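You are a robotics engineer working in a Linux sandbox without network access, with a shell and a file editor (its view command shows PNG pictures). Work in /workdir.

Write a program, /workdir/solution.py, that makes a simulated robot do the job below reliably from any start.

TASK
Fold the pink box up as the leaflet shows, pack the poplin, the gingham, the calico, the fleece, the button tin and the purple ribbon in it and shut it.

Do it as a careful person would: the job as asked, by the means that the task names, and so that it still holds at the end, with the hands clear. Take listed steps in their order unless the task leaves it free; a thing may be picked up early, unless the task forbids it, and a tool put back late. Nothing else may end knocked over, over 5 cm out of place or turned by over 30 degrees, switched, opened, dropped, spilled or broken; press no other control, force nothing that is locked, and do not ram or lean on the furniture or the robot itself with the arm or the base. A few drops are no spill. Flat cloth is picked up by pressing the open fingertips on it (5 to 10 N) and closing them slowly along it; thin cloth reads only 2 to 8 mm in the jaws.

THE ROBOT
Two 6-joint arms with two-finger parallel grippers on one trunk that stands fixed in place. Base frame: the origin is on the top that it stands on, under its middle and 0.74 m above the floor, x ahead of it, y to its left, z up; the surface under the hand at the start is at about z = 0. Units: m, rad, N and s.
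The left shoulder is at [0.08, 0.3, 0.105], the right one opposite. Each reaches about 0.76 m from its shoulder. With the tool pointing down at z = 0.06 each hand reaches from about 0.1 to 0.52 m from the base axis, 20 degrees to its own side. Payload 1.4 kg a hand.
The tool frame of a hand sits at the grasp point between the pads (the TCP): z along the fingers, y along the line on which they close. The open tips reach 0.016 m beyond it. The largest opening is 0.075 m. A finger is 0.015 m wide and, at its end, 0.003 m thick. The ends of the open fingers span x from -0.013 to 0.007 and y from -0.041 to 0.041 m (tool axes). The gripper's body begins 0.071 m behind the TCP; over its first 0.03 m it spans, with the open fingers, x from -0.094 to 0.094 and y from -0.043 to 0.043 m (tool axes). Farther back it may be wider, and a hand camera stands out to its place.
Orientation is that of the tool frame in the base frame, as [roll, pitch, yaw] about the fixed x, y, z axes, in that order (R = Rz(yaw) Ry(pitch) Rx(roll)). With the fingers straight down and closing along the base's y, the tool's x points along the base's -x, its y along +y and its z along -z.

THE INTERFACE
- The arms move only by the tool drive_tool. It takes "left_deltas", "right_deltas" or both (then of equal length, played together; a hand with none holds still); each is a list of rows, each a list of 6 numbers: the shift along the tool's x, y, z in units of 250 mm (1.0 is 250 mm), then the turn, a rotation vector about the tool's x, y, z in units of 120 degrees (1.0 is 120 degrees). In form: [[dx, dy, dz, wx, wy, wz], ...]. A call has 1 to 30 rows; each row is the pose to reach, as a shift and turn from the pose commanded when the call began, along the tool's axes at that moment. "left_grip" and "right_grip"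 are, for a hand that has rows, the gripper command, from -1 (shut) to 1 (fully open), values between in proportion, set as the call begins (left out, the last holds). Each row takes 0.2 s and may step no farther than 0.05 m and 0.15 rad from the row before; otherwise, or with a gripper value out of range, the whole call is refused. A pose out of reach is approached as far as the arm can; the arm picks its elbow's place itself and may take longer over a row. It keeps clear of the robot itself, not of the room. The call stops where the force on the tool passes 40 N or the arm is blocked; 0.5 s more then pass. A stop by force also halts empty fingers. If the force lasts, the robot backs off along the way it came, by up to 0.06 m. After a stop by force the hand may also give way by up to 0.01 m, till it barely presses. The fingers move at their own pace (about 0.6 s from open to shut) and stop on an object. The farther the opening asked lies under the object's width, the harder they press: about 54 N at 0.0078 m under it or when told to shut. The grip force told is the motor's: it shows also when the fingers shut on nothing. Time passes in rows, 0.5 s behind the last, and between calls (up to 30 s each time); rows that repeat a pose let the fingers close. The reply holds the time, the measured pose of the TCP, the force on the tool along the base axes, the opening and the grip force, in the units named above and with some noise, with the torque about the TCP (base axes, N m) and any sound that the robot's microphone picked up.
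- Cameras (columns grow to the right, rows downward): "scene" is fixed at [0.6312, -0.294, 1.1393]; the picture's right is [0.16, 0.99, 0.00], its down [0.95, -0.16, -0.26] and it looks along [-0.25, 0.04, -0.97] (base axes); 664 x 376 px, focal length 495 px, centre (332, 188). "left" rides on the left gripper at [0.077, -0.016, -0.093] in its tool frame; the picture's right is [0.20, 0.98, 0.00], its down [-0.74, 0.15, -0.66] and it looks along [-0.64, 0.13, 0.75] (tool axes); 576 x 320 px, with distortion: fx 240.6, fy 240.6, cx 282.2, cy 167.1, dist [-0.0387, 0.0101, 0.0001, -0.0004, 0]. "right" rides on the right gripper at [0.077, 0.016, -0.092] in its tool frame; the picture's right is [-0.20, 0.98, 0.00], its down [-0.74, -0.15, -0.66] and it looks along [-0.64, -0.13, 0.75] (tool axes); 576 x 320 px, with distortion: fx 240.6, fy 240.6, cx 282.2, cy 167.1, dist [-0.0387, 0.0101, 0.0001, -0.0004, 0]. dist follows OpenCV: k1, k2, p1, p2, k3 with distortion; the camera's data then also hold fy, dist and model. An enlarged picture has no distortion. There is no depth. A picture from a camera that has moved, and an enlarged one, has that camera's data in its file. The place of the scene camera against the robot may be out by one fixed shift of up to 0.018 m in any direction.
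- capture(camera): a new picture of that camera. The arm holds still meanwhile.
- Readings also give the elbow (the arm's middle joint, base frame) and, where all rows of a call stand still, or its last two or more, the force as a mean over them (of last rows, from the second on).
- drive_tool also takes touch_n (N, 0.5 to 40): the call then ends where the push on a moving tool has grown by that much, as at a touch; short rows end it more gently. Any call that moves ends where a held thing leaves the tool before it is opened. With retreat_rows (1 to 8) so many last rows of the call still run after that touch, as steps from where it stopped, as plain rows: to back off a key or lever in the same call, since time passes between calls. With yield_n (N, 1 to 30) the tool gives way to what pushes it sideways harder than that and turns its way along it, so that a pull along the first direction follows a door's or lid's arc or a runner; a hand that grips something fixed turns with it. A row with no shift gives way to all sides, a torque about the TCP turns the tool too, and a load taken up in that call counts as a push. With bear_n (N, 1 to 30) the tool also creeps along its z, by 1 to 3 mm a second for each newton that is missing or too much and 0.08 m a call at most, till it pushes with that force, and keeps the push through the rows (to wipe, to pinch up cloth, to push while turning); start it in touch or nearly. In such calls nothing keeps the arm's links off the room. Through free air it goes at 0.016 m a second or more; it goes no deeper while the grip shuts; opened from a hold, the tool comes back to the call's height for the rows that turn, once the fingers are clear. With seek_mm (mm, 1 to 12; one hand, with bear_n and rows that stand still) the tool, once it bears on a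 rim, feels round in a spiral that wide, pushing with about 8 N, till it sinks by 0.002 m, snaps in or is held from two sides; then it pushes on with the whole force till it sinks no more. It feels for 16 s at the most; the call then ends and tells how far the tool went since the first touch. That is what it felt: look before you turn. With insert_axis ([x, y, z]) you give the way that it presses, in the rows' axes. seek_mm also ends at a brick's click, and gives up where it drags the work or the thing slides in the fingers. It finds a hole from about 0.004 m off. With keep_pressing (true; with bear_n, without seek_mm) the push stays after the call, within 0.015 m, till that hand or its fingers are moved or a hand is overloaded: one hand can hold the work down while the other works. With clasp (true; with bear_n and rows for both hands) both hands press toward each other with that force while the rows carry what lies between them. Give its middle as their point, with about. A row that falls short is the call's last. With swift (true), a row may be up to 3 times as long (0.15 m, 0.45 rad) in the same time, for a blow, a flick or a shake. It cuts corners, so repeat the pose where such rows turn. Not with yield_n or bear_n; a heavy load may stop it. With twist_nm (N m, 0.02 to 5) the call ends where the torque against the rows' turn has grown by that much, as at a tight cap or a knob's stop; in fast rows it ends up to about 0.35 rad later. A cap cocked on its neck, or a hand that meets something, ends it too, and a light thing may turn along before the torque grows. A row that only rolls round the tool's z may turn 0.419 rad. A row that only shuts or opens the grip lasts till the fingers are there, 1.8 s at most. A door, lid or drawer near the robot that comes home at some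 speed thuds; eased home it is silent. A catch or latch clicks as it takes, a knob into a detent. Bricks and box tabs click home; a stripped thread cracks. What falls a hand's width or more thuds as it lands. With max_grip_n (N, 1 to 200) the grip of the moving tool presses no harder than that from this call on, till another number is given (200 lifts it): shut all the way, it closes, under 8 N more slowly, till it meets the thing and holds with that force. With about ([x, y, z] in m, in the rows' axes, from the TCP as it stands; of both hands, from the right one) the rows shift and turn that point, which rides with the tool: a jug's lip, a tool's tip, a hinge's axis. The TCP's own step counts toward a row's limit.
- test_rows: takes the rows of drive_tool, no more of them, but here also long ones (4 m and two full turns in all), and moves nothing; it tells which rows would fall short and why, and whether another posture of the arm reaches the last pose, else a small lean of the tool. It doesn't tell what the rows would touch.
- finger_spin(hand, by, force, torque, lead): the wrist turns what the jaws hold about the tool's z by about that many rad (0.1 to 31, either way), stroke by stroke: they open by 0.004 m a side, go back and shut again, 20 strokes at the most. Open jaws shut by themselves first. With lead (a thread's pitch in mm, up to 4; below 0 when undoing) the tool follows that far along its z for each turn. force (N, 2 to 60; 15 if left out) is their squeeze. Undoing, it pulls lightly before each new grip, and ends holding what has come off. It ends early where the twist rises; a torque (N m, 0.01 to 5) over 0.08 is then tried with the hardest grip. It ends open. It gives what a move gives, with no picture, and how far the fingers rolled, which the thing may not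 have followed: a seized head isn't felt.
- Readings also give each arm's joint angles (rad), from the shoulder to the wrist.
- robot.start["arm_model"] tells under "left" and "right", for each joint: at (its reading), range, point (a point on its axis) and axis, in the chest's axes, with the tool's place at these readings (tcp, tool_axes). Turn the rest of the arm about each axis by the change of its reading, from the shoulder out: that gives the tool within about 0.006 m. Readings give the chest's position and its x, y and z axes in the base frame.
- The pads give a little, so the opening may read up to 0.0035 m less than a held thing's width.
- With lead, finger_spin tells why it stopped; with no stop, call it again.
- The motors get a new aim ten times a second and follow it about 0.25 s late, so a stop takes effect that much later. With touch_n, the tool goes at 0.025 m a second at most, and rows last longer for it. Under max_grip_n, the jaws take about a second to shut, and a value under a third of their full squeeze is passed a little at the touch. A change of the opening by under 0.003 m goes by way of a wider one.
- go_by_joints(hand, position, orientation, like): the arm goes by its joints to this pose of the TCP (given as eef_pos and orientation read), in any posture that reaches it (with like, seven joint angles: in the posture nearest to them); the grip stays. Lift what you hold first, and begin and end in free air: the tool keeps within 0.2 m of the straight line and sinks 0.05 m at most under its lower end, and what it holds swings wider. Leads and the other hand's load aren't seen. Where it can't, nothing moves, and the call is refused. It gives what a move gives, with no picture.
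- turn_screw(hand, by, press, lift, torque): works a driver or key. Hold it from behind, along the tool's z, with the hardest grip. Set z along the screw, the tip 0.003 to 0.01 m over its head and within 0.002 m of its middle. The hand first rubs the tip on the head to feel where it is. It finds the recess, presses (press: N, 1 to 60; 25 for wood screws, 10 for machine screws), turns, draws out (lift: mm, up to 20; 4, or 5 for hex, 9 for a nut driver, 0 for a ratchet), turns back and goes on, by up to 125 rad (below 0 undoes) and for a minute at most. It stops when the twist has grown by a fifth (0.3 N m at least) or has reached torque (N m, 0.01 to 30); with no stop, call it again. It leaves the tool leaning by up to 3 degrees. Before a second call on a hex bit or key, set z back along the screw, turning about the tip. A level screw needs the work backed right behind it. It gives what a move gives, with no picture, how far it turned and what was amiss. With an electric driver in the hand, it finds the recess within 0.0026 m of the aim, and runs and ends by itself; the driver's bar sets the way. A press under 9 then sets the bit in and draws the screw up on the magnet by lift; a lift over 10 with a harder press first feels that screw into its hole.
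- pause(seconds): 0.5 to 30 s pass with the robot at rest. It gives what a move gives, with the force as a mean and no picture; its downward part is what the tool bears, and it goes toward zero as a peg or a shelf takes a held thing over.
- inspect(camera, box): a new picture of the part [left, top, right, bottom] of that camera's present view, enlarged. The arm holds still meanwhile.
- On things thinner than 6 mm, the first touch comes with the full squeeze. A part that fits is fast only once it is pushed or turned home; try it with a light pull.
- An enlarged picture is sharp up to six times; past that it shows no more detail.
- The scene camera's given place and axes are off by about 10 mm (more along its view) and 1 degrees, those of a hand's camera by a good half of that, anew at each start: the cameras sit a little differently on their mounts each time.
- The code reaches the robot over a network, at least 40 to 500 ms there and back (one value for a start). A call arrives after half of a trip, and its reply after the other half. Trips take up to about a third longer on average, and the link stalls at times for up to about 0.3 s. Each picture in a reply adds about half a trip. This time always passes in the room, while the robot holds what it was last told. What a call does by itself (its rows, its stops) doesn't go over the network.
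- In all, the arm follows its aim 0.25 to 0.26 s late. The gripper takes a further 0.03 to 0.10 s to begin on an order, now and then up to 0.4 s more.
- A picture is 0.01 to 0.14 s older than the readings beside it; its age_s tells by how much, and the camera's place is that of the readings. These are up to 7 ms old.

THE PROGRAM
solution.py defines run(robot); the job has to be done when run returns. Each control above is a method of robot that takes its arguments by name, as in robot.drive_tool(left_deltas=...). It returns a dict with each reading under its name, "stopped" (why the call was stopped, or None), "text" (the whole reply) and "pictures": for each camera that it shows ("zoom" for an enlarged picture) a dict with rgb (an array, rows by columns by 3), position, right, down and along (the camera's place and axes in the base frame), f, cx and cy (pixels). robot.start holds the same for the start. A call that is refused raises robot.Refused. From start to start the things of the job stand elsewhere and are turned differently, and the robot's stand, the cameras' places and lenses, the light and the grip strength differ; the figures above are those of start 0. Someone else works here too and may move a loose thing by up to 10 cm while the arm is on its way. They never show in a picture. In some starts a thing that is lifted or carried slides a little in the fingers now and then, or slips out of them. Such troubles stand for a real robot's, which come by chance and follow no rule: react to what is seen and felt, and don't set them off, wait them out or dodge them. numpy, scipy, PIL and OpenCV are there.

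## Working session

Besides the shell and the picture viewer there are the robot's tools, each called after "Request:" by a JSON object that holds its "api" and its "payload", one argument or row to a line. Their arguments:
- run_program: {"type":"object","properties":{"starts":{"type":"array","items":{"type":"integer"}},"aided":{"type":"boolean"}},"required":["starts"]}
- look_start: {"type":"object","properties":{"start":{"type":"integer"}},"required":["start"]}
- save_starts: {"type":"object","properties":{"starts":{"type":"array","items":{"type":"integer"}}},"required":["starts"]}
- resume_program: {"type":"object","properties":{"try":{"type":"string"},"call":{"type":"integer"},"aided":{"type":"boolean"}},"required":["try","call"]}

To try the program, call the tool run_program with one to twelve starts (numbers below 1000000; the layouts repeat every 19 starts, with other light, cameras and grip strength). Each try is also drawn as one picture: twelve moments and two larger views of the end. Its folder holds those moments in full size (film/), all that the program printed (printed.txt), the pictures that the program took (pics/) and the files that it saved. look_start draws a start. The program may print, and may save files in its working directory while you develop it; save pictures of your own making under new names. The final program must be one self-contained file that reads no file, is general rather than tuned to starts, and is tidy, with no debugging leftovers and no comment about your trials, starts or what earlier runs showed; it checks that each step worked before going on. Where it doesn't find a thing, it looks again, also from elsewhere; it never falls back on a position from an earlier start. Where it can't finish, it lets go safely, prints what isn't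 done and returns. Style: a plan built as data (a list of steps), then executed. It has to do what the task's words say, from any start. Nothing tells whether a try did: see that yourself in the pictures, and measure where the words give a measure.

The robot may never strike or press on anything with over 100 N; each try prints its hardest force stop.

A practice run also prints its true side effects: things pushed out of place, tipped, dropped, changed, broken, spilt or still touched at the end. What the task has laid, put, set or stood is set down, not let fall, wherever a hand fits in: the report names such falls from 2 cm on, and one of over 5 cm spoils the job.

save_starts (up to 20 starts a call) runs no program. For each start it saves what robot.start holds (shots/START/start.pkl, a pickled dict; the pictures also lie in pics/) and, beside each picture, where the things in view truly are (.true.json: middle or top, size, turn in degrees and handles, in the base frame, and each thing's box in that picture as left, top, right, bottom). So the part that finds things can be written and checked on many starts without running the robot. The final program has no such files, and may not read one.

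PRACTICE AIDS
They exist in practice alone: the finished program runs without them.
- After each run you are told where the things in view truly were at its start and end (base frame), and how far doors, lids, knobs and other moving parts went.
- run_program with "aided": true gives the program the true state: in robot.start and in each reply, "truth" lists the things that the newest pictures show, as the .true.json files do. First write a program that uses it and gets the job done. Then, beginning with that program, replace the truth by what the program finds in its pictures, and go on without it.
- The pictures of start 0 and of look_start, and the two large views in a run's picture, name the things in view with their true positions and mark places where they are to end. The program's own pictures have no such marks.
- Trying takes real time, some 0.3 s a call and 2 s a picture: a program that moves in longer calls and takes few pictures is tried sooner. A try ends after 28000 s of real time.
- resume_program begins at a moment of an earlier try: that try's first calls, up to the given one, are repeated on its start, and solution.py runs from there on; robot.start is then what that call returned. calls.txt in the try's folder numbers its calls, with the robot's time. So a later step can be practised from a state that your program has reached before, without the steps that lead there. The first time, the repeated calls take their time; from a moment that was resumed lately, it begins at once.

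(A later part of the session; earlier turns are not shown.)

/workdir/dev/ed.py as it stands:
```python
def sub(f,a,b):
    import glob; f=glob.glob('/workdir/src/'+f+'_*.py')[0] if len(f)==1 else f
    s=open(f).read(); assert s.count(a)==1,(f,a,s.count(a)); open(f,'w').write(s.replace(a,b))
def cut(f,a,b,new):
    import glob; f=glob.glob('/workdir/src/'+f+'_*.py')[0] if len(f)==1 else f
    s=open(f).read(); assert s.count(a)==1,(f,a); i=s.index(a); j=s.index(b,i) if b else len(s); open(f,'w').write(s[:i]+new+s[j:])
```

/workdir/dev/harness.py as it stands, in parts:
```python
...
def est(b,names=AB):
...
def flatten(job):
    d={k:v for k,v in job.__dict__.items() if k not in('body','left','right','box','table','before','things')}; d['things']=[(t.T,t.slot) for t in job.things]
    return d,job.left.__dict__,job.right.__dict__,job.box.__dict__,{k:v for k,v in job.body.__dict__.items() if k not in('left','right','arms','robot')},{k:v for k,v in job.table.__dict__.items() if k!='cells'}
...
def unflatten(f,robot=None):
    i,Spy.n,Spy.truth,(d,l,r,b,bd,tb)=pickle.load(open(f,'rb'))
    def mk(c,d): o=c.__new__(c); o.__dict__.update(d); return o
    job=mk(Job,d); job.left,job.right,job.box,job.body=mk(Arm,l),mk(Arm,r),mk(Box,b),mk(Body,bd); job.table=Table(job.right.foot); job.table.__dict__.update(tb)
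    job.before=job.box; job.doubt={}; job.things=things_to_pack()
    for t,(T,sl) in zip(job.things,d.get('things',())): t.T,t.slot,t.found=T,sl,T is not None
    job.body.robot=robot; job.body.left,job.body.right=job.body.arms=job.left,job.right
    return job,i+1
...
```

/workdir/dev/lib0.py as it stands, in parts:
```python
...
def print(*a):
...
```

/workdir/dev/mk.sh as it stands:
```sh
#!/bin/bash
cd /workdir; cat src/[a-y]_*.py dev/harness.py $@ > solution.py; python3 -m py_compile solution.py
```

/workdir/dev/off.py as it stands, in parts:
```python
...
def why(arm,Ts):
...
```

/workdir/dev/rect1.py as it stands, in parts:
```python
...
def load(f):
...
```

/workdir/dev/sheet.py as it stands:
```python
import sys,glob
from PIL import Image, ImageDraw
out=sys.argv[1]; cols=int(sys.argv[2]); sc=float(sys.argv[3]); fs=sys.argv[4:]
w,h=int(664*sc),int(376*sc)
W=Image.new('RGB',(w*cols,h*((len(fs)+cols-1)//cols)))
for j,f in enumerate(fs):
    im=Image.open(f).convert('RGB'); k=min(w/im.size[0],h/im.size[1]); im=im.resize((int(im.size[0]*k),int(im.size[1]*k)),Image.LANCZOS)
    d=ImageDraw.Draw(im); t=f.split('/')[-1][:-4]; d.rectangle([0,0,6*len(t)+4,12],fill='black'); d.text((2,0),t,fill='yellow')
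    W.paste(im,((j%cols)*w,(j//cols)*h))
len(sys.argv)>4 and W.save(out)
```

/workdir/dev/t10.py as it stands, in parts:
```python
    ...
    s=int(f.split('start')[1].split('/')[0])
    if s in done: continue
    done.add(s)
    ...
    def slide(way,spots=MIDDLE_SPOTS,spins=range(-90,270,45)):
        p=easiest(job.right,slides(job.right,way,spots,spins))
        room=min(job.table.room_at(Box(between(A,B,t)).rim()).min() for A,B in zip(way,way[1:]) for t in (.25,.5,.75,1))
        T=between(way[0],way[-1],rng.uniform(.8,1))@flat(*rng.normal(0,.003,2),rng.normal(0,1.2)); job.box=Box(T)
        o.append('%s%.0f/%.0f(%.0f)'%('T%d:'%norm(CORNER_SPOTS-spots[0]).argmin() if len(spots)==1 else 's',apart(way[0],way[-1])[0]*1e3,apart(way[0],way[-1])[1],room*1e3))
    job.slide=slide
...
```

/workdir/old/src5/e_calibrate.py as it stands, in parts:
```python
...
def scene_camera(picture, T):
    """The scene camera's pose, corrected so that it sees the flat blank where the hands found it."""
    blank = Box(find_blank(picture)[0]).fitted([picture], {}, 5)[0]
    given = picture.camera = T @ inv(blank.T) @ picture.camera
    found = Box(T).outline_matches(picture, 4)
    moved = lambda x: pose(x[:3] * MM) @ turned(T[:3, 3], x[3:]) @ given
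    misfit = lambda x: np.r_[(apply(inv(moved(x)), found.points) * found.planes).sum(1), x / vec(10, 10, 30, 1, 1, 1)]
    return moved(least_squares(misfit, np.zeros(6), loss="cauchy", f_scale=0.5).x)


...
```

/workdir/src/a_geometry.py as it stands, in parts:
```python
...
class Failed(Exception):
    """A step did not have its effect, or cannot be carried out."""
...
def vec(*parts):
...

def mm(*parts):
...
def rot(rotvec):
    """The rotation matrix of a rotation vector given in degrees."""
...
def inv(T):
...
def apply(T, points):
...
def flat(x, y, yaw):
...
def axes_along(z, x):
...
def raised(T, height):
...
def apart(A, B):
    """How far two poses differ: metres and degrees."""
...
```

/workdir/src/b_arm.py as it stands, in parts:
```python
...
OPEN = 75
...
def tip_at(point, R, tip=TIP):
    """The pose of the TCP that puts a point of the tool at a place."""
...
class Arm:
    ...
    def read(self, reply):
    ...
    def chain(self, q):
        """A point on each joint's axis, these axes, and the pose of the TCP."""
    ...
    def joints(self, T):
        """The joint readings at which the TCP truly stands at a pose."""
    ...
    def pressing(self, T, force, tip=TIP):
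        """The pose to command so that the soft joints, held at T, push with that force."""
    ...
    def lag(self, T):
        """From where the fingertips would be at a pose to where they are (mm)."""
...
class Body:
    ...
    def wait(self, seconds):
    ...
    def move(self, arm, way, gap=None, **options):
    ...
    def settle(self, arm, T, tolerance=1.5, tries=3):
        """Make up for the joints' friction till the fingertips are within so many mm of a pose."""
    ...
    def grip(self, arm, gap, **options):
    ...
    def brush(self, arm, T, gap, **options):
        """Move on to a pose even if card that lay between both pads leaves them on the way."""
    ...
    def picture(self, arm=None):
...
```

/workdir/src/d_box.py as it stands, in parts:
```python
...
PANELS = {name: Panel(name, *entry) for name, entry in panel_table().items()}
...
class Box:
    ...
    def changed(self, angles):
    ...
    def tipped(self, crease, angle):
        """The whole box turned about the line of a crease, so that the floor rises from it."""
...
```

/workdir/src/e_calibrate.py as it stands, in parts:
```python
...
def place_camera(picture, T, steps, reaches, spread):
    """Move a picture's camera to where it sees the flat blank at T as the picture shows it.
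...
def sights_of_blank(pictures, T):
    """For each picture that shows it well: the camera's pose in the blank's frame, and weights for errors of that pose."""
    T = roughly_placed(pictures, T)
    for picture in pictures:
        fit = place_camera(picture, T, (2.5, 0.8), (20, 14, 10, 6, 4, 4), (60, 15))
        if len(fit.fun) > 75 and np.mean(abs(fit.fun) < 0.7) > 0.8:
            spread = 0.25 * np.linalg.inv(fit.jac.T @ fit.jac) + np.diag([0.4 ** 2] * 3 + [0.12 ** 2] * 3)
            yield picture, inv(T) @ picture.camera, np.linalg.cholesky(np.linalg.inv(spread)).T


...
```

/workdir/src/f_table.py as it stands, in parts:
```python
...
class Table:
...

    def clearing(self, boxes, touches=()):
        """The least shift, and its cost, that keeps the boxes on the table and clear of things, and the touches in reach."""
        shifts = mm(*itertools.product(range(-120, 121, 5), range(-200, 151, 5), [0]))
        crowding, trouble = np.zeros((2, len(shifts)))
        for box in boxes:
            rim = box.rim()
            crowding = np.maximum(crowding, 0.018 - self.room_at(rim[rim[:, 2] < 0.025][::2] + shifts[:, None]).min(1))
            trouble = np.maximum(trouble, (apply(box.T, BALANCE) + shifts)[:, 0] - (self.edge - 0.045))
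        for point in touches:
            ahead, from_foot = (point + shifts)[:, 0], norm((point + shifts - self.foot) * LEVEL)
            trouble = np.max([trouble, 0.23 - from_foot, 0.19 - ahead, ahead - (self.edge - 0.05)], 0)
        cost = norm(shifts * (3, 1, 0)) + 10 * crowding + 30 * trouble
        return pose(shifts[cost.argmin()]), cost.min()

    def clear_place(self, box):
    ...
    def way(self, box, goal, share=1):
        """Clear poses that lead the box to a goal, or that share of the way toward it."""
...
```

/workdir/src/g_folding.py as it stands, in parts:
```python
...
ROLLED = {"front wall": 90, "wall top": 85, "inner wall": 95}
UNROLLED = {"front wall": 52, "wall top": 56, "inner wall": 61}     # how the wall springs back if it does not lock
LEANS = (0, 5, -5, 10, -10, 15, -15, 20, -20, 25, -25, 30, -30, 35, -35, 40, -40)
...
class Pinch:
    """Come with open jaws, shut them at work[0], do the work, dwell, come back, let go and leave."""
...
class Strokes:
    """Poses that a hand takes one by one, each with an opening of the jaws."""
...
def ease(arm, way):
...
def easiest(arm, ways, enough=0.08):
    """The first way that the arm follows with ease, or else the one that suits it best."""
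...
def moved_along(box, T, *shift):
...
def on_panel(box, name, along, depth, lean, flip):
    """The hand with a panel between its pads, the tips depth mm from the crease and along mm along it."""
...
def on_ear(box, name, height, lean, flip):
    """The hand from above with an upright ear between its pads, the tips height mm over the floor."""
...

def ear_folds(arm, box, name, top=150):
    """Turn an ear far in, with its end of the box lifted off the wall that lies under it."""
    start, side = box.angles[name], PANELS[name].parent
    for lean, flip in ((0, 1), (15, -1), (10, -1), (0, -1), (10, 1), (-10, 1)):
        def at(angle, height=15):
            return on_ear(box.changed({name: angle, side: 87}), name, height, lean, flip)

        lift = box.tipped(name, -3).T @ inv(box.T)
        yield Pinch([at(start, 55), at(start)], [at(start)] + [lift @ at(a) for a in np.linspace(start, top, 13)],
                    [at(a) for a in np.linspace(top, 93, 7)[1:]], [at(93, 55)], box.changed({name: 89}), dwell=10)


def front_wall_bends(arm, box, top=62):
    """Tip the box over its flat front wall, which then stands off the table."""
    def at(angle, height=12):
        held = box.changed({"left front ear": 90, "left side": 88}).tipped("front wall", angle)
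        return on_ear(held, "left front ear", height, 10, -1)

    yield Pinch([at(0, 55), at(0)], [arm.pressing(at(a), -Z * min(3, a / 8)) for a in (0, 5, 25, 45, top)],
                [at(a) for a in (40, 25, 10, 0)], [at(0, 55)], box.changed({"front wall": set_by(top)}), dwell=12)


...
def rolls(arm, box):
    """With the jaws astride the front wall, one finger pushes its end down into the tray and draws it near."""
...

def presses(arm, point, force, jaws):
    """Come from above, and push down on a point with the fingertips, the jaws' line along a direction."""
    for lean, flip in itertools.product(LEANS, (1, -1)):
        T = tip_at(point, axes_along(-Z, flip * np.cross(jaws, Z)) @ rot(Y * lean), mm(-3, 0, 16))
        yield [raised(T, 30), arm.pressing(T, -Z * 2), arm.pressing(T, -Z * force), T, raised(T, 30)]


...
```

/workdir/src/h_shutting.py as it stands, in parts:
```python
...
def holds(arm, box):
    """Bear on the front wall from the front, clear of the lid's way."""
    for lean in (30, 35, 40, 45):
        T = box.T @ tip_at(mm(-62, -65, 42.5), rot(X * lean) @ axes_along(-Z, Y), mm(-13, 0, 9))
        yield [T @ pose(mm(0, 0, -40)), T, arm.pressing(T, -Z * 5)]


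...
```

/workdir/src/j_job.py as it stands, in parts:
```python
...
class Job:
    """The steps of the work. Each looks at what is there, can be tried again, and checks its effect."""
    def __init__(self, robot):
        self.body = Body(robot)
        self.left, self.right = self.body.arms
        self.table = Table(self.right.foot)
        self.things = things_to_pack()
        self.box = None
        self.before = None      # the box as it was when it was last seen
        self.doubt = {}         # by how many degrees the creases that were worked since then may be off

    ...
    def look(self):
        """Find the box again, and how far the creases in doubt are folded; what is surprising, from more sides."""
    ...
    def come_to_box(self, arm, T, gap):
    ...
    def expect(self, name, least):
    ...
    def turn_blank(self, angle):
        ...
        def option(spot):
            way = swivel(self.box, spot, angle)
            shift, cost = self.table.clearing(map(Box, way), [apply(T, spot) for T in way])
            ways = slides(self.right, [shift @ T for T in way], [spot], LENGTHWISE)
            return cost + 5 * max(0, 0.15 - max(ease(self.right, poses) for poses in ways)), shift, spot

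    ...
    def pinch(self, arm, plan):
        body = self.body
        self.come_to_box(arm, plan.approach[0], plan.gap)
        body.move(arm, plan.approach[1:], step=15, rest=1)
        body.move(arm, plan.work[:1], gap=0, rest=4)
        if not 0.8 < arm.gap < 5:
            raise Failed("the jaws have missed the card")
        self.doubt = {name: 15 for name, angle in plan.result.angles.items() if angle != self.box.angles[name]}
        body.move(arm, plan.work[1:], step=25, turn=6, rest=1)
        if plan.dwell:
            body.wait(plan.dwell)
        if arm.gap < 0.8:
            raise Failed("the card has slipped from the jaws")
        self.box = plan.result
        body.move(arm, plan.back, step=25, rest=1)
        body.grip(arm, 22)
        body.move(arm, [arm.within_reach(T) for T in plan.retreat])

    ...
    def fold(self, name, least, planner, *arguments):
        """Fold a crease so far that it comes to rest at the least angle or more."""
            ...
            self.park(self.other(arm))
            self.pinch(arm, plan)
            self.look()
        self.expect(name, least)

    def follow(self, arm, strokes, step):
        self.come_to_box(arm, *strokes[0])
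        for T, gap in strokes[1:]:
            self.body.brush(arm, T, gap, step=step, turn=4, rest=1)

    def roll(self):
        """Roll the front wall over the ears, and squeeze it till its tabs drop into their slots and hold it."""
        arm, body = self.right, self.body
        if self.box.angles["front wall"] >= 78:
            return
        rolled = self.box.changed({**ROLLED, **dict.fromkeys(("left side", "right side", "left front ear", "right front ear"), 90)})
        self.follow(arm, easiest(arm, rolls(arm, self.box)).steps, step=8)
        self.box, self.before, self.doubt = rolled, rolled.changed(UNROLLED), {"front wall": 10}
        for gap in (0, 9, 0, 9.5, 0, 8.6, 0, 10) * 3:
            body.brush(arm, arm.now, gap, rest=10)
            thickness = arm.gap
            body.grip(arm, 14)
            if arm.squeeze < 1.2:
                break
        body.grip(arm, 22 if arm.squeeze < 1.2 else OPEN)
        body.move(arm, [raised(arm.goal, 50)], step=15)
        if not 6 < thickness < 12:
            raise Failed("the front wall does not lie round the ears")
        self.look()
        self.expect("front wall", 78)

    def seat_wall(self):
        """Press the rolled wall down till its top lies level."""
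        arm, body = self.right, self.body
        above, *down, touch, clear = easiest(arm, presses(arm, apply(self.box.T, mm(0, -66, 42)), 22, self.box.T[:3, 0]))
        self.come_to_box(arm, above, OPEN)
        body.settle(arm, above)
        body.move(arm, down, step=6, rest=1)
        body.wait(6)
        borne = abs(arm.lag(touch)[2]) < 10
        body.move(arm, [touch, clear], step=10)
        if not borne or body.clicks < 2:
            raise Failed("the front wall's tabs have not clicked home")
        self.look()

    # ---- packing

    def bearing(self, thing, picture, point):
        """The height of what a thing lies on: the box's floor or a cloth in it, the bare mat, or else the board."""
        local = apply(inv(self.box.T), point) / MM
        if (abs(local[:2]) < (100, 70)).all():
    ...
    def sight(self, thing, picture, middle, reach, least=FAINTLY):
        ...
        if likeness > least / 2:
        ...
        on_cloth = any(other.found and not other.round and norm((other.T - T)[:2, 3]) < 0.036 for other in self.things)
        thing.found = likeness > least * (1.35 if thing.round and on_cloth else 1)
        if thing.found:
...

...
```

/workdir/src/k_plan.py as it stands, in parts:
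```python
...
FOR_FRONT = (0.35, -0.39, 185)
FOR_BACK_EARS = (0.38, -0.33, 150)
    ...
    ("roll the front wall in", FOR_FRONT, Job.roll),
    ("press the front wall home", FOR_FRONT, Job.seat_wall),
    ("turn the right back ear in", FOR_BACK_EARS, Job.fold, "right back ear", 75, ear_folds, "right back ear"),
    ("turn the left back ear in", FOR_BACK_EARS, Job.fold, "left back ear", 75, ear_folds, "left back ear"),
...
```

```bash
cd /workdir && cp -r src old/src6 && cat > /tmp/e.py <<'E'
exec(open('/workdir/dev/ed.py').read())
cut('g','def ear_folds','def front_wall_bends','''def ear_folds(arm, box, name, top=150):
    """Turn an ear far in: lifted over the edge of the wall under it, then pressing the box down so that it stays."""
    start, side = box.angles[name], PANELS[name].parent
    for lean, flip in ((0, 1), (15, -1), (10, -1), (0, -1), (10, 1), (-10, 1)):
        def at(angle, height=15, lift=0):
            return on_ear(box.changed({name: angle, side: 87}).tipped(name, -lift), name, height, lean, flip)

        def bearing(angle):
            return arm.pressing(at(angle, lift=3), -Z * np.interp(angle, (30, 90), (0, 3)))

        yield Pinch([at(start, 55), at(start)], [at(start)] + [bearing(a) for a in np.linspace(start, top, 13)],
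                    [bearing(a) for a in np.linspace(top, 98, 7)[1:]] + [at(95)], [at(95, 55)],
                    box.changed({name: 89}), gap=24 if start < 30 else 44, dwell=10)


''')
sub('g','''def presses(arm''','''def straddles(arm, box):
    """Come astride the rolled front wall from above."""
    for lean, flip in itertools.product(LEANS, (-1, 1)):
        T = moved_along(box, on_panel(box, "front wall", 0, 9, 5 + lean, flip), 0, 4, 0)
        yield Strokes([(raised(T, 50), 30), (T, 30)])


def presses(arm''')
sub('h','''    """Bear on the front wall from the front, clear of the lid's way."""
    for lean in (30, 35, 40, 45):
        T = box.T @ tip_at(mm(-62, -65, 42.5), rot(X * lean) @ axes_along(-Z, Y), mm(-13, 0, 9))
''','''    """Bear on the front wall with the fingers' slanting edges, clear of the lid's way and of the other arm."""
    for lean, aside in itertools.product((30, 35, 40, 45), (10, 5, 0)):
        R = rot(X * lean) @ rot(-aside * vec(0, 0.75, 0.66)) @ axes_along(-Z, Y)
        T = box.T @ tip_at(mm(-62, -65, 42.5), R, mm(-13, 0, 9))
''')
sub('e','''        fit = place_camera(picture, T, (2.5, 0.8), (20, 14, 10, 6, 4, 4), (60, 15))
''','''        given = picture.camera
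        fit = place_camera(picture, T, (2.5, 0.8), (20, 14, 10, 6, 4, 4), (60, 15))
        placed, picture.camera = picture.camera, given
''')
sub('e','inv(T) @ picture.camera, np','inv(T) @ placed, np')
s=open('/workdir/src/j_job.py').read().replace('self.before = None      # the box as it was when it was last seen','self.instead = None     # how the box may be instead, if the work since it was last seen has gone otherwise').replace('self.before','self.instead'); open('/workdir/src/j_job.py','w').write(s)
sub('j','''        self.doubt = {name: 15 for name, angle in plan''','''        self.instead = plan.result
        self.doubt = {name: 15 for name, angle in plan''')
sub('j','''            self.pinch(arm, plan)
            self.look()
        self.expect(name, least)
''','''            self.pinch(arm, plan)
            self.look()
            self.limit(name, plan.result.angles[name] + 9)
        self.expect(name, least)

    def limit(self, name, most):
        """Whatever the pictures suggest, a crease rests no farther in than the fold can have left it."""
        self.box = self.instead = self.box.changed({name: min(self.box.angles[name], most)})

    def turn_ear(self, name):
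        """An ear hardly shows against the box, but it falls short by most of what the box has turned along with it."""
        lay = self.box.T
        self.fold(name, 75, ear_folds, name)
        self.limit(name, 89 - 0.7 * apart(lay, self.box.T)[1])
        self.expect(name, 75)
''')
cut('j','    def roll(self):','    # ---- packing','''    def roll(self):
        """Roll the front wall over the ears, and lock its tabs in their slots."""
        arm = self.right
        rolled = self.box.changed({**ROLLED, **dict.fromkeys(("left side", "right side", "left front ear", "right front ear"), 90)})
        if self.box.angles["front wall"] < 78:
            self.follow(arm, easiest(arm, rolls(arm, self.box)).steps, step=8)
        else:
            self.follow(arm, easiest(arm, straddles(arm, rolled)).steps, step=15)
        self.box, self.instead, self.doubt = rolled, rolled.changed(UNROLLED), {"front wall": 10}
        self.squeeze_wall()
        self.look()
        self.expect("front wall", 78)
        self.seat_wall()

    def squeeze_wall(self):
        """A hard squeeze brings the tabs over their slots, and light ones let them drop in; then the wall pushes no more."""
        arm, body = self.right, self.body
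        for _ in range(5):
            for gap in (0, 9, 8.6, 9):
                body.brush(arm, arm.now, gap, rest=10)
                thickness = arm.gap
                body.grip(arm, 14)
            if arm.squeeze < 1.2:
                break
        body.grip(arm, 22 if arm.squeeze < 1.2 else OPEN)
        body.move(arm, [raised(arm.goal, 50)], step=15)
        if not 6 < thickness < 12:
            raise Failed("the front wall does not lie round the ears")

    def seat_wall(self):
        """Press the rolled wall down till its tabs click and its top lies level."""
        arm, body = self.right, self.body
        above, *down, touch, clear = easiest(arm, presses(arm, apply(self.box.T, mm(0, -66, 42)), 22, self.box.T[:3, 0]))
        self.come_to_box(arm, above, OPEN)
        body.settle(arm, above)
        body.move(arm, down, step=6, rest=1)
        body.wait(6)
        borne = abs(arm.lag(touch)[2]) < 10
        body.move(arm, [touch, clear], step=10)
        if not borne or body.clicks < 2:
            self.instead, self.doubt = self.box.changed(UNROLLED), {"front wall": 10}
            raise Failed("the front wall's tabs have not clicked home")
        self.look()

''')
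sub('j','''        thing.found = likeness > least * (1.35 if thing.round and on_cloth else 1)''','''        thing.found = likeness > least * (1.35 if thing.round and on_cloth else 1) and T[0, 3] < self.table.edge''')
s=open('/workdir/src/k_plan.py').read()
import re
s=re.sub(r'Job.fold, ("\w+ \w+ ear"), 75, ear_folds, "[^"]*"',r'Job.turn_ear, \1',s).replace('''    ("press the front wall home", FOR_FRONT, Job.seat_wall),\n''','')
open('/workdir/src/k_plan.py','w').write(s)
E
python3 /tmp/e.py && cat > /tmp/t14.py <<'E'
exec(open('/workdir/dev/off.py').read())
for f in sorted(glob.glob('/workdir/runs/0[89]*/state_*.pkl')):
    i=pickle.load(open(f,'rb'))[0]
    if i in(23,) :
        job=unflatten(f)[0]; print(f[14:25],est(job.box,[]),[why(job.left,w)[:2] for w in list(holds(job.left,job.box))[:4]],[ (job.left.chain(job.left.joints(w[0]))[0][4]*1e3).round() for w in list(holds(job.left,job.box))[:3:2]])
    if i in (4,11) and '095' in f:
        job=unflatten(f)[0]; b=job.box.at(job.table.clear_place(job.box.at(flat(*(FOR_FRONT if i==4 else FOR_BACK_EARS)))))
        print(f[14:25],i,[[round(float(ease(job.right,w)),2) for w in ear_folds(job.right,b,s+(' front ear' if i==4 else ' back ear'))] for s in('right','left')])
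E
python3 /tmp/t14.py; grep -h -A0 'way ear_folds' runs/095_start{38,42,47}/log.txt | paste -sd' '
```

```text
081_start0/ E[311 -180 -90.8] [(0.11, 'J6'), (0.21, 'J6'), (0.31, 'J6'), (0.12, 'J6')] [array([105., -80., 222.]), array([ 101., -111.,  224.])]
084_start2/ E[312 -174 -90.7] [(0.01, 'J6'), (0.11, 'J6'), (0.21, 'J6'), (0.01, 'J6')] [array([124., -83., 218.]), array([ 120., -114.,  219.])]
084_start6/ E[312 -173 -91.1] [(0.07, 'J6'), (0.17, 'J6'), (0.27, 'J6'), (0.08, 'J6')] [array([107., -85., 221.]), array([ 104., -117.,  222.])]
086_start27 E[314 -175 -90.3] [(0.11, 'J6'), (0.21, 'J6'), (0.31, 'J6'), (0.11, 'J6')] [array([116., -81., 218.]), array([ 113., -112.,  220.])]
086_start50 E[323 -253 -90.8] [(0.11, 'J6'), (0.2, 'J6'), (0.28, 'J4'), (0.11, 'J6')] [array([ 124., -144.,  224.]), array([ 120., -175.,  225.])]
095_start38 E[316 -173 -90.3] [(0.08, 'J6'), (0.18, 'J6'), (0.28, 'J6'), (0.09, 'J6')] [array([117., -78., 222.]), array([ 113., -108.,  223.])]
095_start38 4 [[0.22, -1.09, -1.1, -1.08, 0.19, 0.13], [-1.05, 0.15, 0.2, 0.27, -1.04, -1.06]]
095_start38 11 [[0.26, -1.1, -1.09, -1.07, 0.27, 0.06], [-1.04, 0.14, 0.18, 0.24, -1.04, -1.03]]
095_start39 E[316 -210 -90.9] [(0.05, 'J6'), (0.14, 'J6'), (0.24, 'J6'), (0.05, 'J6')] [array([ 135., -114.,  217.]), array([ 132., -145.,  218.])]
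095_start39 4 [[0.22, -1.13, -1.13, -1.14, 0.19, 0.13], [-1.16, 0.14, 0.18, 0.25, -1.02, -1.15]]
095_start39 11 [[0.17, -1.14, -1.13, -1.11, 0.27, -0.03], [-0.96, 0.12, 0.16, 0.21, -0.97, -0.96]]
095_start41 4 [[0.22, -1.15, -1.15, -1.13, 0.19, 0.04], [-1.11, 0.17, 0.21, 0.28, -1.1, -1.12]]
095_start42 4 [[0.21, -1.05, -1.05, -1.06, 0.19, 0.01], [-1.09, 0.07, 0.11, 0.18, -1.09, -1.08]]
095_start42 11 [[0.27, -1.06, -1.05, -1.05, 0.27, 0.09], [-1.04, 0.03, 0.07, 0.14, -1.05, -1.04]]
095_start43 4 [[0.12, -1.05, -1.05, -1.06, 0.19, -0.06], [-1.1, 0.01, 0.05, 0.13, -1.07, -1.1]]
095_start45 4 [[0.22, -1.11, -1.1, -1.08, 0.19, 0.14], [-1.08, 0.03, 0.08, 0.16, -1.06, -1.09]]
095_start47 E[310 -259 -94.7] [(0.06, 'J6'), (0.16, 'J6'), (0.26, 'J6'), (0.06, 'J6')] [array([ 115., -155.,  226.]), array([ 110., -186.,  227.])]
095_start47 4 [[0.22, -1.14, -1.14, -1.12, 0.19, 0.14], [-1.01, 0.04, 0.08, 0.17, -1.0, -1.02]]
095_start47 11 [[0.17, -1.13, -1.12, -1.1, 0.27, -0.01], [-0.98, 0.02, 0.06, 0.13, -0.99, -0.98]]
095_start49 4 [[0.22, -1.07, -1.07, -1.08, 0.24, 0.14], [-1.09, 0.14, 0.18, 0.24, -1.08, -1.09]]
095_start51 E[314 -214 -90.5] [(0.12, 'J6'), (0.21, 'J6'), (0.31, 'J6'), (0.12, 'J6')] [array([ 117., -109.,  220.]), array([ 114., -139.,  222.])]
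095_start51 4 [[0.22, -1.13, -1.12, -1.11, 0.19, 0.13], [-1.1, 0.19, 0.23, 0.31, -1.08, -1.11]]
095_start51 11 [[0.29, -1.1, -1.1, -1.11, 0.27, 0.07], [-1.05, 0.21, 0.24, 0.29, -1.05, -1.05]]
095_start52 E[312 -176 -90.7] [(0.09, 'J6'), (0.19, 'J6'), (0.29, 'J6'), (0.1, 'J6')] [array([119., -81., 218.]), array([ 116., -112.,  219.])]
095_start52 4 [[0.22, -1.06, -1.06, -1.06, 0.19, 0.11], [-1.09, 0.18, 0.22, 0.28, -1.09, -1.08]]
095_start52 11 [[0.0, -1.07, -1.08, -1.09, 0.21, -0.19], [-0.98, 0.2, 0.22, 0.24, -0.96, -1.0]]
095_start54 E[312 -182 -90.9] [(0.07, 'J6'), (0.17, 'J6'), (0.27, 'J6'), (0.08, 'J6')] [array([ 111., -112.,  223.]), array([ 108., -143.,  224.])]
095_start54 4 [[0.22, -1.06, -1.06, -1.06, 0.19, 0.05], [-1.1, 0.03, 0.07, 0.14, -1.11, -1.1]]
095_start54 11 [[0.26, -1.14, -1.14, -1.12, 0.27, 0.09], [-1.16, -0.05, -0.0, 0.08, -1.15, -1.02]]
  way ear_folds right 1 0.21 --   way ear_folds right 2 0.14 --   way ear_folds right 1 0.26 --   way ear_folds right 2 0.14 --   way ear_folds right 1 0.21 --   way ear_folds right 3 0.10 --   way ear_folds right 1 0.28 --   way ear_folds right 4 0.12 --   way ear_folds right 1 0.23 --   way ear_folds right 4 0.16 --   way ear_folds right 1 0.17 --   way ear_folds right 4 0.12
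```

```bash
cd /workdir && sed -i "s/o.append('%s%.0f\/%.0f(%.0f)'%(/o.append('%s%.0f\/%.0f(%.0f,%.0f)'%(/; s/,room\*1e3))/,room*1e3,1e3*(job.table.edge-max(apply(P,BALANCE)[0] for P in way))))/" dev/t10.py && time python3 dev/t10.py 1 | cut -c1-230
```

```text
54 16 E[259 -196 82.1] 0.478 T2:19/8(32,257) s257/0(41,50) s35/0(84,50)
52 14 E[258 -200 67.0] 0.490 s36/0(15,268) T3:55/23(16,269) s275/0(33,50) s17/0(62,50)
51 13 E[343 -282 -157.0] 0.498 s187/0(93,111) T1:41/40(46,114) s91/0(48,151) T3:94/40(57,82) T1:36/34(67,63) s147/0(93,50)
49 11 E[309 -274 98.9] 0.530 T2:21/9(28,270) s236/0(36,50)
47 9 E[245 -357 170.2] 0.478 s210/0(15,176) s50/0(34,185) T3:94/40(34,120) s16/0(45,109) T1:41/40(47,92) s213/0(72,50) s31/0(67,50)
45 7 E[286 -310 -157.2] 0.482 s65/0(26,177) T2:94/40(35,186) s152/0(38,172) T3:94/40(22,108) s95/0(27,117) T3:94/40(29,136) s55/0(60,140) T1:9/9(49,133) s162/0(56,50)
43 5 E[327 -264 70.6] 0.526 T2:46/19(37,218) s193/0(64,50) s25/0(97,50)
42 4 E[260 -228 80.4] 0.478 T2:23/10(48,254) s235/0(65,50) s26/0(105,50)
41 3 E[268 -262 95.5] 0.490 T2:13/5(33,272) s237/0(34,50)
39 1 E[286 -251 83.3] 0.482 T2:16/7(16,236) s202/0(19,50) s10/0(98,50)
38 0 E[359 -292 -179.2] 0.494 s158/0(107,104) s30/0(102,108) T3:94/40(97,49) T1:41/40(84,54) T0:25/23(73,51) s72/0(78,50)
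50 12 E[339 -315 82.0] 0.538 s18/0(11,233) T2:19/8(16,225) s178/0(26,50)
48 10 E[366 -376 -162.0] 0.534 s72/0(87,137) T1:41/40(17,137) s29/0(30,165) T3:94/40(34,101) s25/0(45,107) T1:40/39(43,88) T0:8/8(61,89) s114/0(65,50)
27 8 E[259 -324 -156.0] 0.490 s30/0(32,211) T2:94/40(37,193) s151/0(51,181) T3:94/40(52,113) s95/0(27,121) T3:94/40(42,135) s55/0(72,144) T1:6/5(88,134) s142/0(98,50) s15/0(130,50)
6 6 E[220 -175 174.0] 0.494 T2:94/40(6,261) T3:94/40(17,194) T2:34/14(42,196) s164/0(50,50)
2 2 E[329 -266 -150.0] 0.534 s53/0(24,180) T0:41/40(15,215) s45/0(25,248) T2:94/40(14,232) T3:94/40(18,171) T3:34/14(56,160) s118/0(63,50)
15 15 E[314 -300 84.0] 0.538 T2:14/6(16,266) s217/0(30,50) s29/0(89,50)
11 11 E[316 -270 98.0] 0.538 T2:19/8(21,271) s236/0(23,50) s33/0(127,50)
9 9 E[246 -360 172.0] 0.474 s209/0(10,175) s29/0(16,171) T3:94/40(12,113) s25/0(34,108) T1:41/40(35,90) T0:9/9(49,93) s218/0(53,50) s20/0(55,50)
8 8 E[256 -326 -158.0] 0.486 s30/0(35,212) T2:94/40(36,196) s155/0(53,166) s25/0(45,168) T3:94/40(40,102) s100/0(38,112) T3:94/40(45,138) s71/0(66,136) T1:14/14(47,128) s171/0(62,50)
17 17 E[287 -282 76.0] 0.490 T2:33/14(25,231) s199/0(33,50) s29/0(93,50)
12 12 E[337 -309 82.0] 0.534 s14/0(12,236) T2:19/8(15,230) s183/0(21,50) s12/0(89,50)
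0 0 E[365 -297 180.0] 0.498 s34/0(67,103) T3:94/40(24,49) T0:41/40(30,65) s71/0(60,102) T0:24/23(33,105) s88/0(31,50)
real	3m31.707s
user	3m28.223s
sys	0m0.349s
```

```bash
cd /workdir && cat > /tmp/e.py <<'E'
exec(open('/workdir/dev/ed.py').read())
sub('f','def clearing(self, boxes, touches=()):','def clearing(self, boxes, touches=(), from_edge=0.045):')
sub('f','(self.edge - 0.045))','(self.edge - from_edge))')
sub('j','[apply(T, spot) for T in way])','[apply(T, spot) for T in way], from_edge=0.085)')
sub('g','(10, 1), (-10, 1)):','(10, 1), (-10, 1), (-10, -1)):')
sub('/workdir/dev/t10.py','if s in done: continue','if s in done or (sys.argv[2:] and str(s) not in sys.argv[2:]): continue')
E
python3 /tmp/e.py; (python3 dev/t10.py 1 0 38 51 & python3 dev/t10.py 2 0 38 47; wait) | cut -c1-230; dev/mk.sh dev/x.py
```

```text
47 9 E[245 -357 170.2] 0.478 s210/0(15,176) s35/0(34,181) T3:94/40(31,119) s22/0(44,111) T1:41/40(45,95) s221/0(76,50) s29/0(79,50)
51 13 E[343 -282 -157.0] 0.498 s105/0(22,136) T2:94/40(20,187) s92/0(20,159) T3:94/40(26,98) s91/0(72,96) T0:41/40(26,95) s34/0(17,152) T3:18/7(16,156) s115/0(24,50)
38 0 E[359 -292 -179.2] 0.494 s95/0(-6,134) T0:41/40(-16,154) s29/0(-10,195) T3:94/40(6,130) s46/0(21,101) T1:14/13(19,92) s128/0(25,50)
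38 0 E[359 -292 -179.2] 0.494 s95/0(-6,134) T0:41/40(-12,156) s18/0(-7,201) T3:94/40(11,136) s30/0(23,141) T3:26/11(23,157) s111/0(47,50) s20/0(99,50)
0 0 E[365 -297 180.0] 0.498 s200/0(51,133) s30/0(40,144) T3:94/40(32,87) s105/0(45,86) s35/0(59,89) T0:41/40(17,91) s15/0(28,127) T0:13/13(13,131) s95/0(24,50)
0 0 E[365 -297 180.0] 0.498 s200/0(51,133) T3:94/40(38,84) s40/0(39,93) T1:41/40(21,84) s16/0(44,83) T0:20/19(19,85) s155/0(22,50) s33/0(95,50)
```

```bash
cd /workdir && R=runs/095_start38; python3 dev/sheet.py /tmp/a.png 3 0.8 $R/fit_0131_0.jpg $R/fit_0135_0.jpg $R/fit_0135_1.jpg $R/fit_0142_0.jpg $R/fit_0142_1.jpg $R/map_*.png; grep -A3 '^ *136' $R/calls.txt | cut -c1-400
```

```text
136 238.2 s drive_tool
137 239.6 s drive_tool
138 241.0 s drive_tool
139 244.2 s drive_tool
```

View /tmp/a.png

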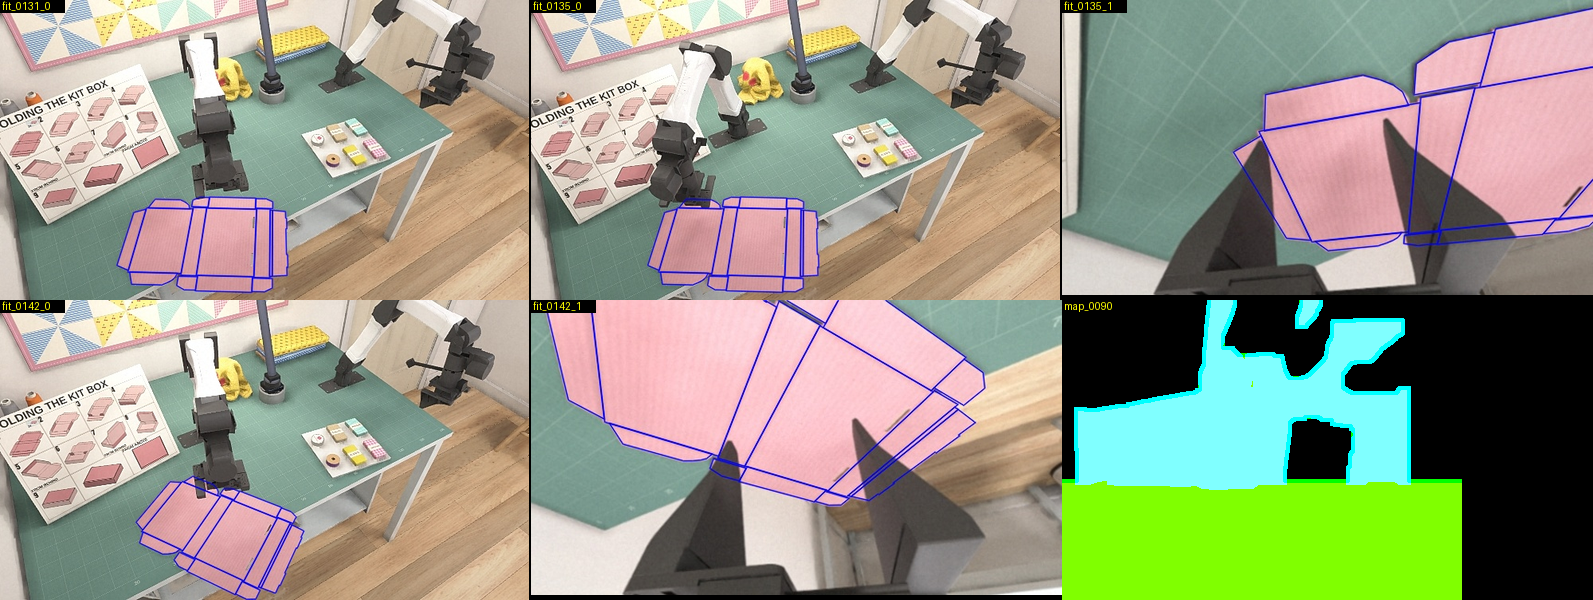

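```bash
cd /workdir && cat > /tmp/e.py <<'E'
exec(open('/workdir/dev/ed.py').read())
sub('f','def clearing(self, boxes, touches=(), from_edge=0.045):','def clearing(self, boxes, touches=()):')
sub('f','(self.edge - from_edge))','(self.edge - 0.045))')
sub('j','[apply(T, spot) for T in way], from_edge=0.085)','[apply(T, spot) for T in way])')
E
python3 /tmp/e.py; cat > /tmp/t14.py <<'E'
exec(open('/workdir/dev/off.py').read())
for f in sorted(glob.glob('/workdir/runs/095*/state_*.pkl')):
    i=pickle.load(open(f,'rb'))[0]
    if i==10:
        job=unflatten(f)[0]; print([round(float(ease(job.right,w)),2) for w in straddles(job.right,job.box)][:3],end='')
E
python3 /tmp/t14.py; sed -i "s/'table','before','things'/'table','before','instead','things'/; s/job.before=job.box/job.instead=job.box/" dev/harness.py; dev/mk.sh dev/x.py; grep -n before src/j_job.py
```

```text
[0.49, -0.86, 0.53][0.46, -0.83, 0.55][0.5, -0.84, 0.51][0.42, -0.78, 0.5][0.39, -0.88, 0.49][0.42, -0.93, 0.5][0.43, -0.93, 0.5][0.51, -0.8, 0.53][0.49, -0.81, 0.52][0.4, -0.86, 0.49]
```

Request:
{"api": "run_program", "payload": {
  "starts": [41,42,43,45,47,48,49,53,55,56,57,92],
  "aided": true
}}

```text
start 41: the program ran to its end; ended at 1298 s after 578 calls; force stops 0; side effects: none; picture: runs/096_start41/film.png
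truly, at the start (base frame, m): pink box middle [0.267, -0.255, 0.002], turned 95.0 degrees; poplin middle [0.402, 0.007, 0.016], turned -163.0 degrees; pink box inside top [0.265, -0.255, 0.003], turned 95.0 degrees; gingham middle [0.294, -0.019, 0.016], turned -168.0 degrees; calico middle [0.383, 0.083, 0.016], turned -169.0 degrees; fleece middle [0.274, 0.056, 0.016], turned -164.0 degrees; button tin middle [0.358, 0.157, 0.017], turned -166.0 degrees; purple ribbon middle [0.261, 0.132, 0.017], turned -166.0 degrees; pink box inner wall middle [0.403, -0.243, 0.002], turned to 0.0 degrees (shut 90.0, open 0.0); pink box wall top middle [0.381, -0.245, 0.002], turned to -0.0 degrees (shut 90.0, open 0.0); pink box front wall middle [0.358, -0.247, 0.002], turned to -0.0 degrees (shut 90.0, open 0.0); pink box left front ear middle [0.369, -0.368, 0.002], turned to 0.0 degrees (shut 90.0, open 0.0); pink box left side middle [0.277, -0.376, 0.002], turned to 0.0 degrees (shut 90.0, open 0.0); pink box right front ear middle [0.349, -0.127, 0.002], turned to 0.0 degrees (shut 90.0, open 0.0); pink box right side middle [0.256, -0.134, 0.002], turned to 0.0 degrees (shut 90.0, open 0.0); pink box back wall middle [0.176, -0.263, 0.002], turned to -0.0 degrees (shut 90.0, open 0.0)
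truly, at the end (base frame, m): pink box middle [0.348, -0.387, 0.002], turned -176.0 degrees; poplin middle [0.402, 0.007, 0.016], turned -163.0 degrees; pink box inside top [0.348, -0.388, 0.003], turned -176.0 degrees; gingham middle [0.294, -0.019, 0.016], turned -168.0 degrees; calico middle [0.383, 0.083, 0.016], turned -169.0 degrees; fleece middle [0.274, 0.056, 0.016], turned -164.0 degrees; button tin middle [0.358, 0.157, 0.017], turned -166.0 degrees; purple ribbon middle [0.261, 0.132, 0.017], turned -166.0 degrees; pink box inner wall middle [0.34, -0.288, 0.057], turned to 16.3 degrees (shut 90.0, open 0.0); pink box wall top middle [0.34, -0.289, 0.034], turned to 24.3 degrees (shut 90.0, open 0.0); pink box front wall middle [0.342, -0.302, 0.016], turned to 49.2 degrees (shut 90.0, open 0.0); pink box right front ear middle [0.265, -0.324, 0.022], turned to 89.2 degrees (shut 90.0, open 0.0); pink box left front ear middle [0.421, -0.312, 0.023], turned to 89.1 degrees (shut 90.0, open 0.0); pink box right side middle [0.246, -0.394, 0.021], turned to 87.8 degrees (shut 90.0, open 0.0); pink box left side middle [0.451, -0.379, 0.021], turned to 86.2 degrees (shut 90.0, open 0.0); pink box back wall middle [0.355, -0.478, 0.002], turned to -0.2 degrees (shut 90.0, open 0.0)
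truly, parts that move: pink box inner wall turns from 90 (shut) to 0 (open) degrees: 0 at the start, -0.3 to 109.9 on the way, 16.3 at the end; pink box wall top turns from 90 (shut) to 0 (open) degrees: -0 at the start, -0 to 98.5 on the way, 24.3 at the end; pink box front wall turns from 90 (shut) to 0 (open) degrees: -0 at the start, -2.7 to 90.7 on the way, 49.2 at the end; pink box left front ear turns from 90 (shut) to 0 (open) degrees: 0 at the start, -28.1 to 151.8 on the way, 89.1 at the end; pink box left side turns from 90 (shut) to 0 (open) degrees: 0 at the start, 0 to 148.1 on the way, 86.2 at the end; pink box right front ear turns from 90 (shut) to 0 (open) degrees: 0 at the start, -28.6 to 151.3 on the way, 89.2 at the end; pink box right side turns from 90 (shut) to 0 (open) degrees: 0 at the start, 0 to 148.2 on the way, 87.8 at the end; pink box back wall turns from 90 (shut) to 0 (open) degrees: -0 at the start, -1.2 to 1 on the way, -0.2 at the end

start 42: the program ran to its end; ended at 1075 s after 551 calls; force stops 0; side effects: none; picture: runs/096_start42/film.png
truly, at the start (base frame, m): pink box middle [0.268, -0.232, 0.002], turned 81.0 degrees; poplin middle [0.231, 0.073, 0.016], turned 84.0 degrees; pink box inside top [0.267, -0.232, 0.003], turned 81.0 degrees; gingham middle [0.249, 0.183, 0.016], turned 79.0 degrees; calico middle [0.308, 0.061, 0.016], turned 78.0 degrees; fleece middle [0.326, 0.171, 0.016], turned 83.0 degrees; button tin middle [0.386, 0.054, 0.017], turned 81.0 degrees; purple ribbon middle [0.401, 0.153, 0.017], turned 81.0 degrees; pink box inner wall middle [0.403, -0.254, 0.002], turned to 0.0 degrees (shut 90.0, open 0.0); pink box wall top middle [0.381, -0.25, 0.002], turned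 to -0.0 degrees (shut 90.0, open 0.0); pink box front wall middle [0.358, -0.247, 0.002], turned to -0.0 degrees (shut 90.0, open 0.0); pink box left front ear middle [0.341, -0.366, 0.002], turned to 0.0 degrees (shut 90.0, open 0.0); pink box left side middle [0.249, -0.352, 0.002], turned to 0.0 degrees (shut 90.0, open 0.0); pink box right front ear middle [0.378, -0.127, 0.002], turned to 0.0 degrees (shut 90.0, open 0.0); goods board middle [0.317, 0.116, 0.004], turned 81.0 degrees; pink box right side middle [0.287, -0.113, 0.002], turned to 0.0 degrees (shut 90.0, open 0.0)
truly, at the end (base frame, m): pink box middle [0.359, -0.392, 0.002], turned -175.0 degrees; poplin middle [0.231, 0.073, 0.016], turned 84.0 degrees; pink box inside top [0.359, -0.394, 0.003], turned -175.0 degrees; gingham middle [0.249, 0.183, 0.016], turned 79.0 degrees; calico middle [0.308, 0.061, 0.016], turned 78.0 degrees; fleece middle [0.326, 0.171, 0.016], turned 83.0 degrees; button tin middle [0.386, 0.054, 0.017], turned 81.0 degrees; purple ribbon middle [0.401, 0.153, 0.017], turned 81.0 degrees; pink box inner wall middle [0.35, -0.297, 0.056], turned to 23.2 degrees (shut 90.0, open 0.0); pink box wall top middle [0.349, -0.294, 0.034], turned to 28.4 degrees (shut 90.0, open 0.0); pink box front wall middle [0.351, -0.308, 0.016], turned to 48.3 degrees (shut 90.0, open 0.0); pink box right front ear middle [0.274, -0.331, 0.023], turned to 88.6 degrees (shut 90.0, open 0.0); pink box left front ear middle [0.43, -0.316, 0.022], turned to 88.9 degrees (shut 90.0, open 0.0); pink box right side middle [0.256, -0.402, 0.021], turned to 85.3 degrees (shut 90.0, open 0.0); pink box left side middle [0.461, -0.382, 0.021], turned to 88.1 degrees (shut 90.0, open 0.0); pink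 box back wall middle [0.368, -0.483, 0.002], turned to -0.1 degrees (shut 90.0, open 0.0)
truly, parts that move: pink box inner wall turns from 90 (shut) to 0 (open) degrees: 0 at the start, 0 to 112.6 on the way, 23.2 at the end; pink box wall top turns from 90 (shut) to 0 (open) degrees: -0 at the start, -0 to 96.5 on the way, 28.4 at the end; pink box front wall turns from 90 (shut) to 0 (open) degrees: -0 at the start, -0.3 to 90.1 on the way, 48.3 at the end; pink box left front ear turns from 90 (shut) to 0 (open) degrees: 0 at the start, -33.8 to 151.2 on the way, 88.9 at the end; pink box left side turns from 90 (shut) to 0 (open) degrees: 0 at the start, 0 to 149.3 on the way, 88.1 at the end; pink box right front ear turns from 90 (shut) to 0 (open) degrees: 0 at the start, -27.8 to 150.6 on the way, 88.6 at the end; pink box right side turns from 90 (shut) to 0 (open) degrees: 0 at the start, 0 to 147.9 on the way, 85.3 at the end; pink box back wall turns from 90 (shut) to 0 (open) degrees: -0 at the start, -1.3 to 0.9 on the way, -0.1 at the end

start 43: the program ran to its end; ended at 879 s after 417 calls; force stops 0; side effects: none; picture: runs/096_start43/film.png
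truly, at the start (base frame, m): pink box middle [0.337, -0.27, 0.002], turned 71.0 degrees; poplin middle [0.226, 0.141, 0.016], turned 5.0 degrees; pink box inside top [0.335, -0.269, 0.003], turned 71.0 degrees; gingham middle [0.338, 0.144, 0.016], turned 0.0 degrees; calico middle [0.229, 0.063, 0.016], turned -1.0 degrees; fleece middle [0.341, 0.066, 0.016], turned 4.0 degrees; button tin middle [0.238, -0.015, 0.017], turned 2.0 degrees; purple ribbon middle [0.338, -0.011, 0.017], turned 2.0 degrees; pink box front wall middle [0.423, -0.3, 0.002], turned to -0.0 degrees (shut 90.0, open 0.0); pink box wall top middle [0.445, -0.307, 0.002], turned to -0.0 degrees (shut 90.0, open 0.0); pink box inner wall middle [0.466, -0.314, 0.002], turned to 0.0 degrees (shut 90.0, open 0.0); pink box left front ear middle [0.385, -0.414, 0.002], turned to 0.0 degrees (shut 90.0, open 0.0); pink box right front ear middle [0.464, -0.186, 0.002], turned to 0.0 degrees (shut 90.0, open 0.0); pink box left side middle [0.298, -0.385, 0.002], turned to 0.0 degrees (shut 90.0, open 0.0); pink box right side middle [0.376, -0.155, 0.002], turned to 0.0 degrees (shut 90.0, open 0.0); pink box back wall middle [0.251, -0.24, 0.002], turned to -0.0 degrees (shut 90.0, open 0.0)
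truly, at the end (base frame, m): pink box middle [0.39, -0.263, 0.002], turned 151.0 degrees; poplin middle [0.226, 0.141, 0.016], turned 5.0 degrees; pink box inside top [0.389, -0.265, 0.003], turned 151.0 degrees; gingham middle [0.338, 0.144, 0.016], turned 0.0 degrees; calico middle [0.229, 0.063, 0.016], turned -1.0 degrees; fleece middle [0.341, 0.066, 0.016], turned 4.0 degrees; button tin middle [0.238, -0.015, 0.017], turned 2.0 degrees; purple ribbon middle [0.338, -0.011, 0.017], turned 2.0 degrees; pink box right back ear middle [0.252, -0.289, 0.021], turned to -14.6 degrees (shut 90.0, open 0.0); pink box right side middle [0.301, -0.213, 0.021], turned to 88.8 degrees (shut 90.0, open 0.0); pink box back wall middle [0.345, -0.343, 0.002], turned to 0.0 degrees (shut 90.0, open 0.0); pink box wall top middle [0.423, -0.203, 0.041], turned to 88.8 degrees (shut 90.0, open 0.0); pink box right lid wing middle [0.204, -0.365, 0.002], turned to 0.8 degrees (shut 90.0, open 0.0); pink box inner wall middle [0.421, -0.207, 0.022], turned to 90.1 degrees (shut 90.0, open 0.0); pink box front wall middle [0.425, -0.2, 0.021], turned to 89.2 degrees (shut 90.0, open 0.0); pink box lid middle [0.303, -0.418, 0.002], turned to -0.0 degrees (shut 90.0, open 0.0)
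truly, parts that move: pink box front wall turns from 90 (shut) to 0 (open) degrees: -0 at the start, -0.1 to 90.9 on the way, 89.2 at the end; pink box wall top turns from 90 (shut) to 0 (open) degrees: -0 at the start, -0.1 to 98.6 on the way, 88.8 at the end; pink box inner wall turns from 90 (shut) to 0 (open) degrees: 0 at the start, 0 to 108.2 on the way, 90.1 at the end; pink box left front ear turns from 90 (shut) to 0 (open) degrees: 0 at the start, -31.2 to 142.3 on the way, 89.5 at the end; pink box right front ear turns from 90 (shut) to 0 (open) degrees: 0 at the start, -29.7 to 150.4 on the way, 89.5 at the end; pink box left side turns from 90 (shut) to 0 (open) degrees: 0 at the start, 0 to 148.8 on the way, 90.4 at the end; pink box right side turns from 90 (shut) to 0 (open) degrees: 0 at the start, 0 to 148.5 on the way, 88.8 at the end; pink box back wall turns from 90 (shut) to 0 (open) degrees: -0 at the start, -0.8 to 0.7 on the way, 0 at the end

start 45: the program ran to its end; ended at 697 s after 401 calls; force stops 0; side effects: none; picture: runs/096_start45/film.png
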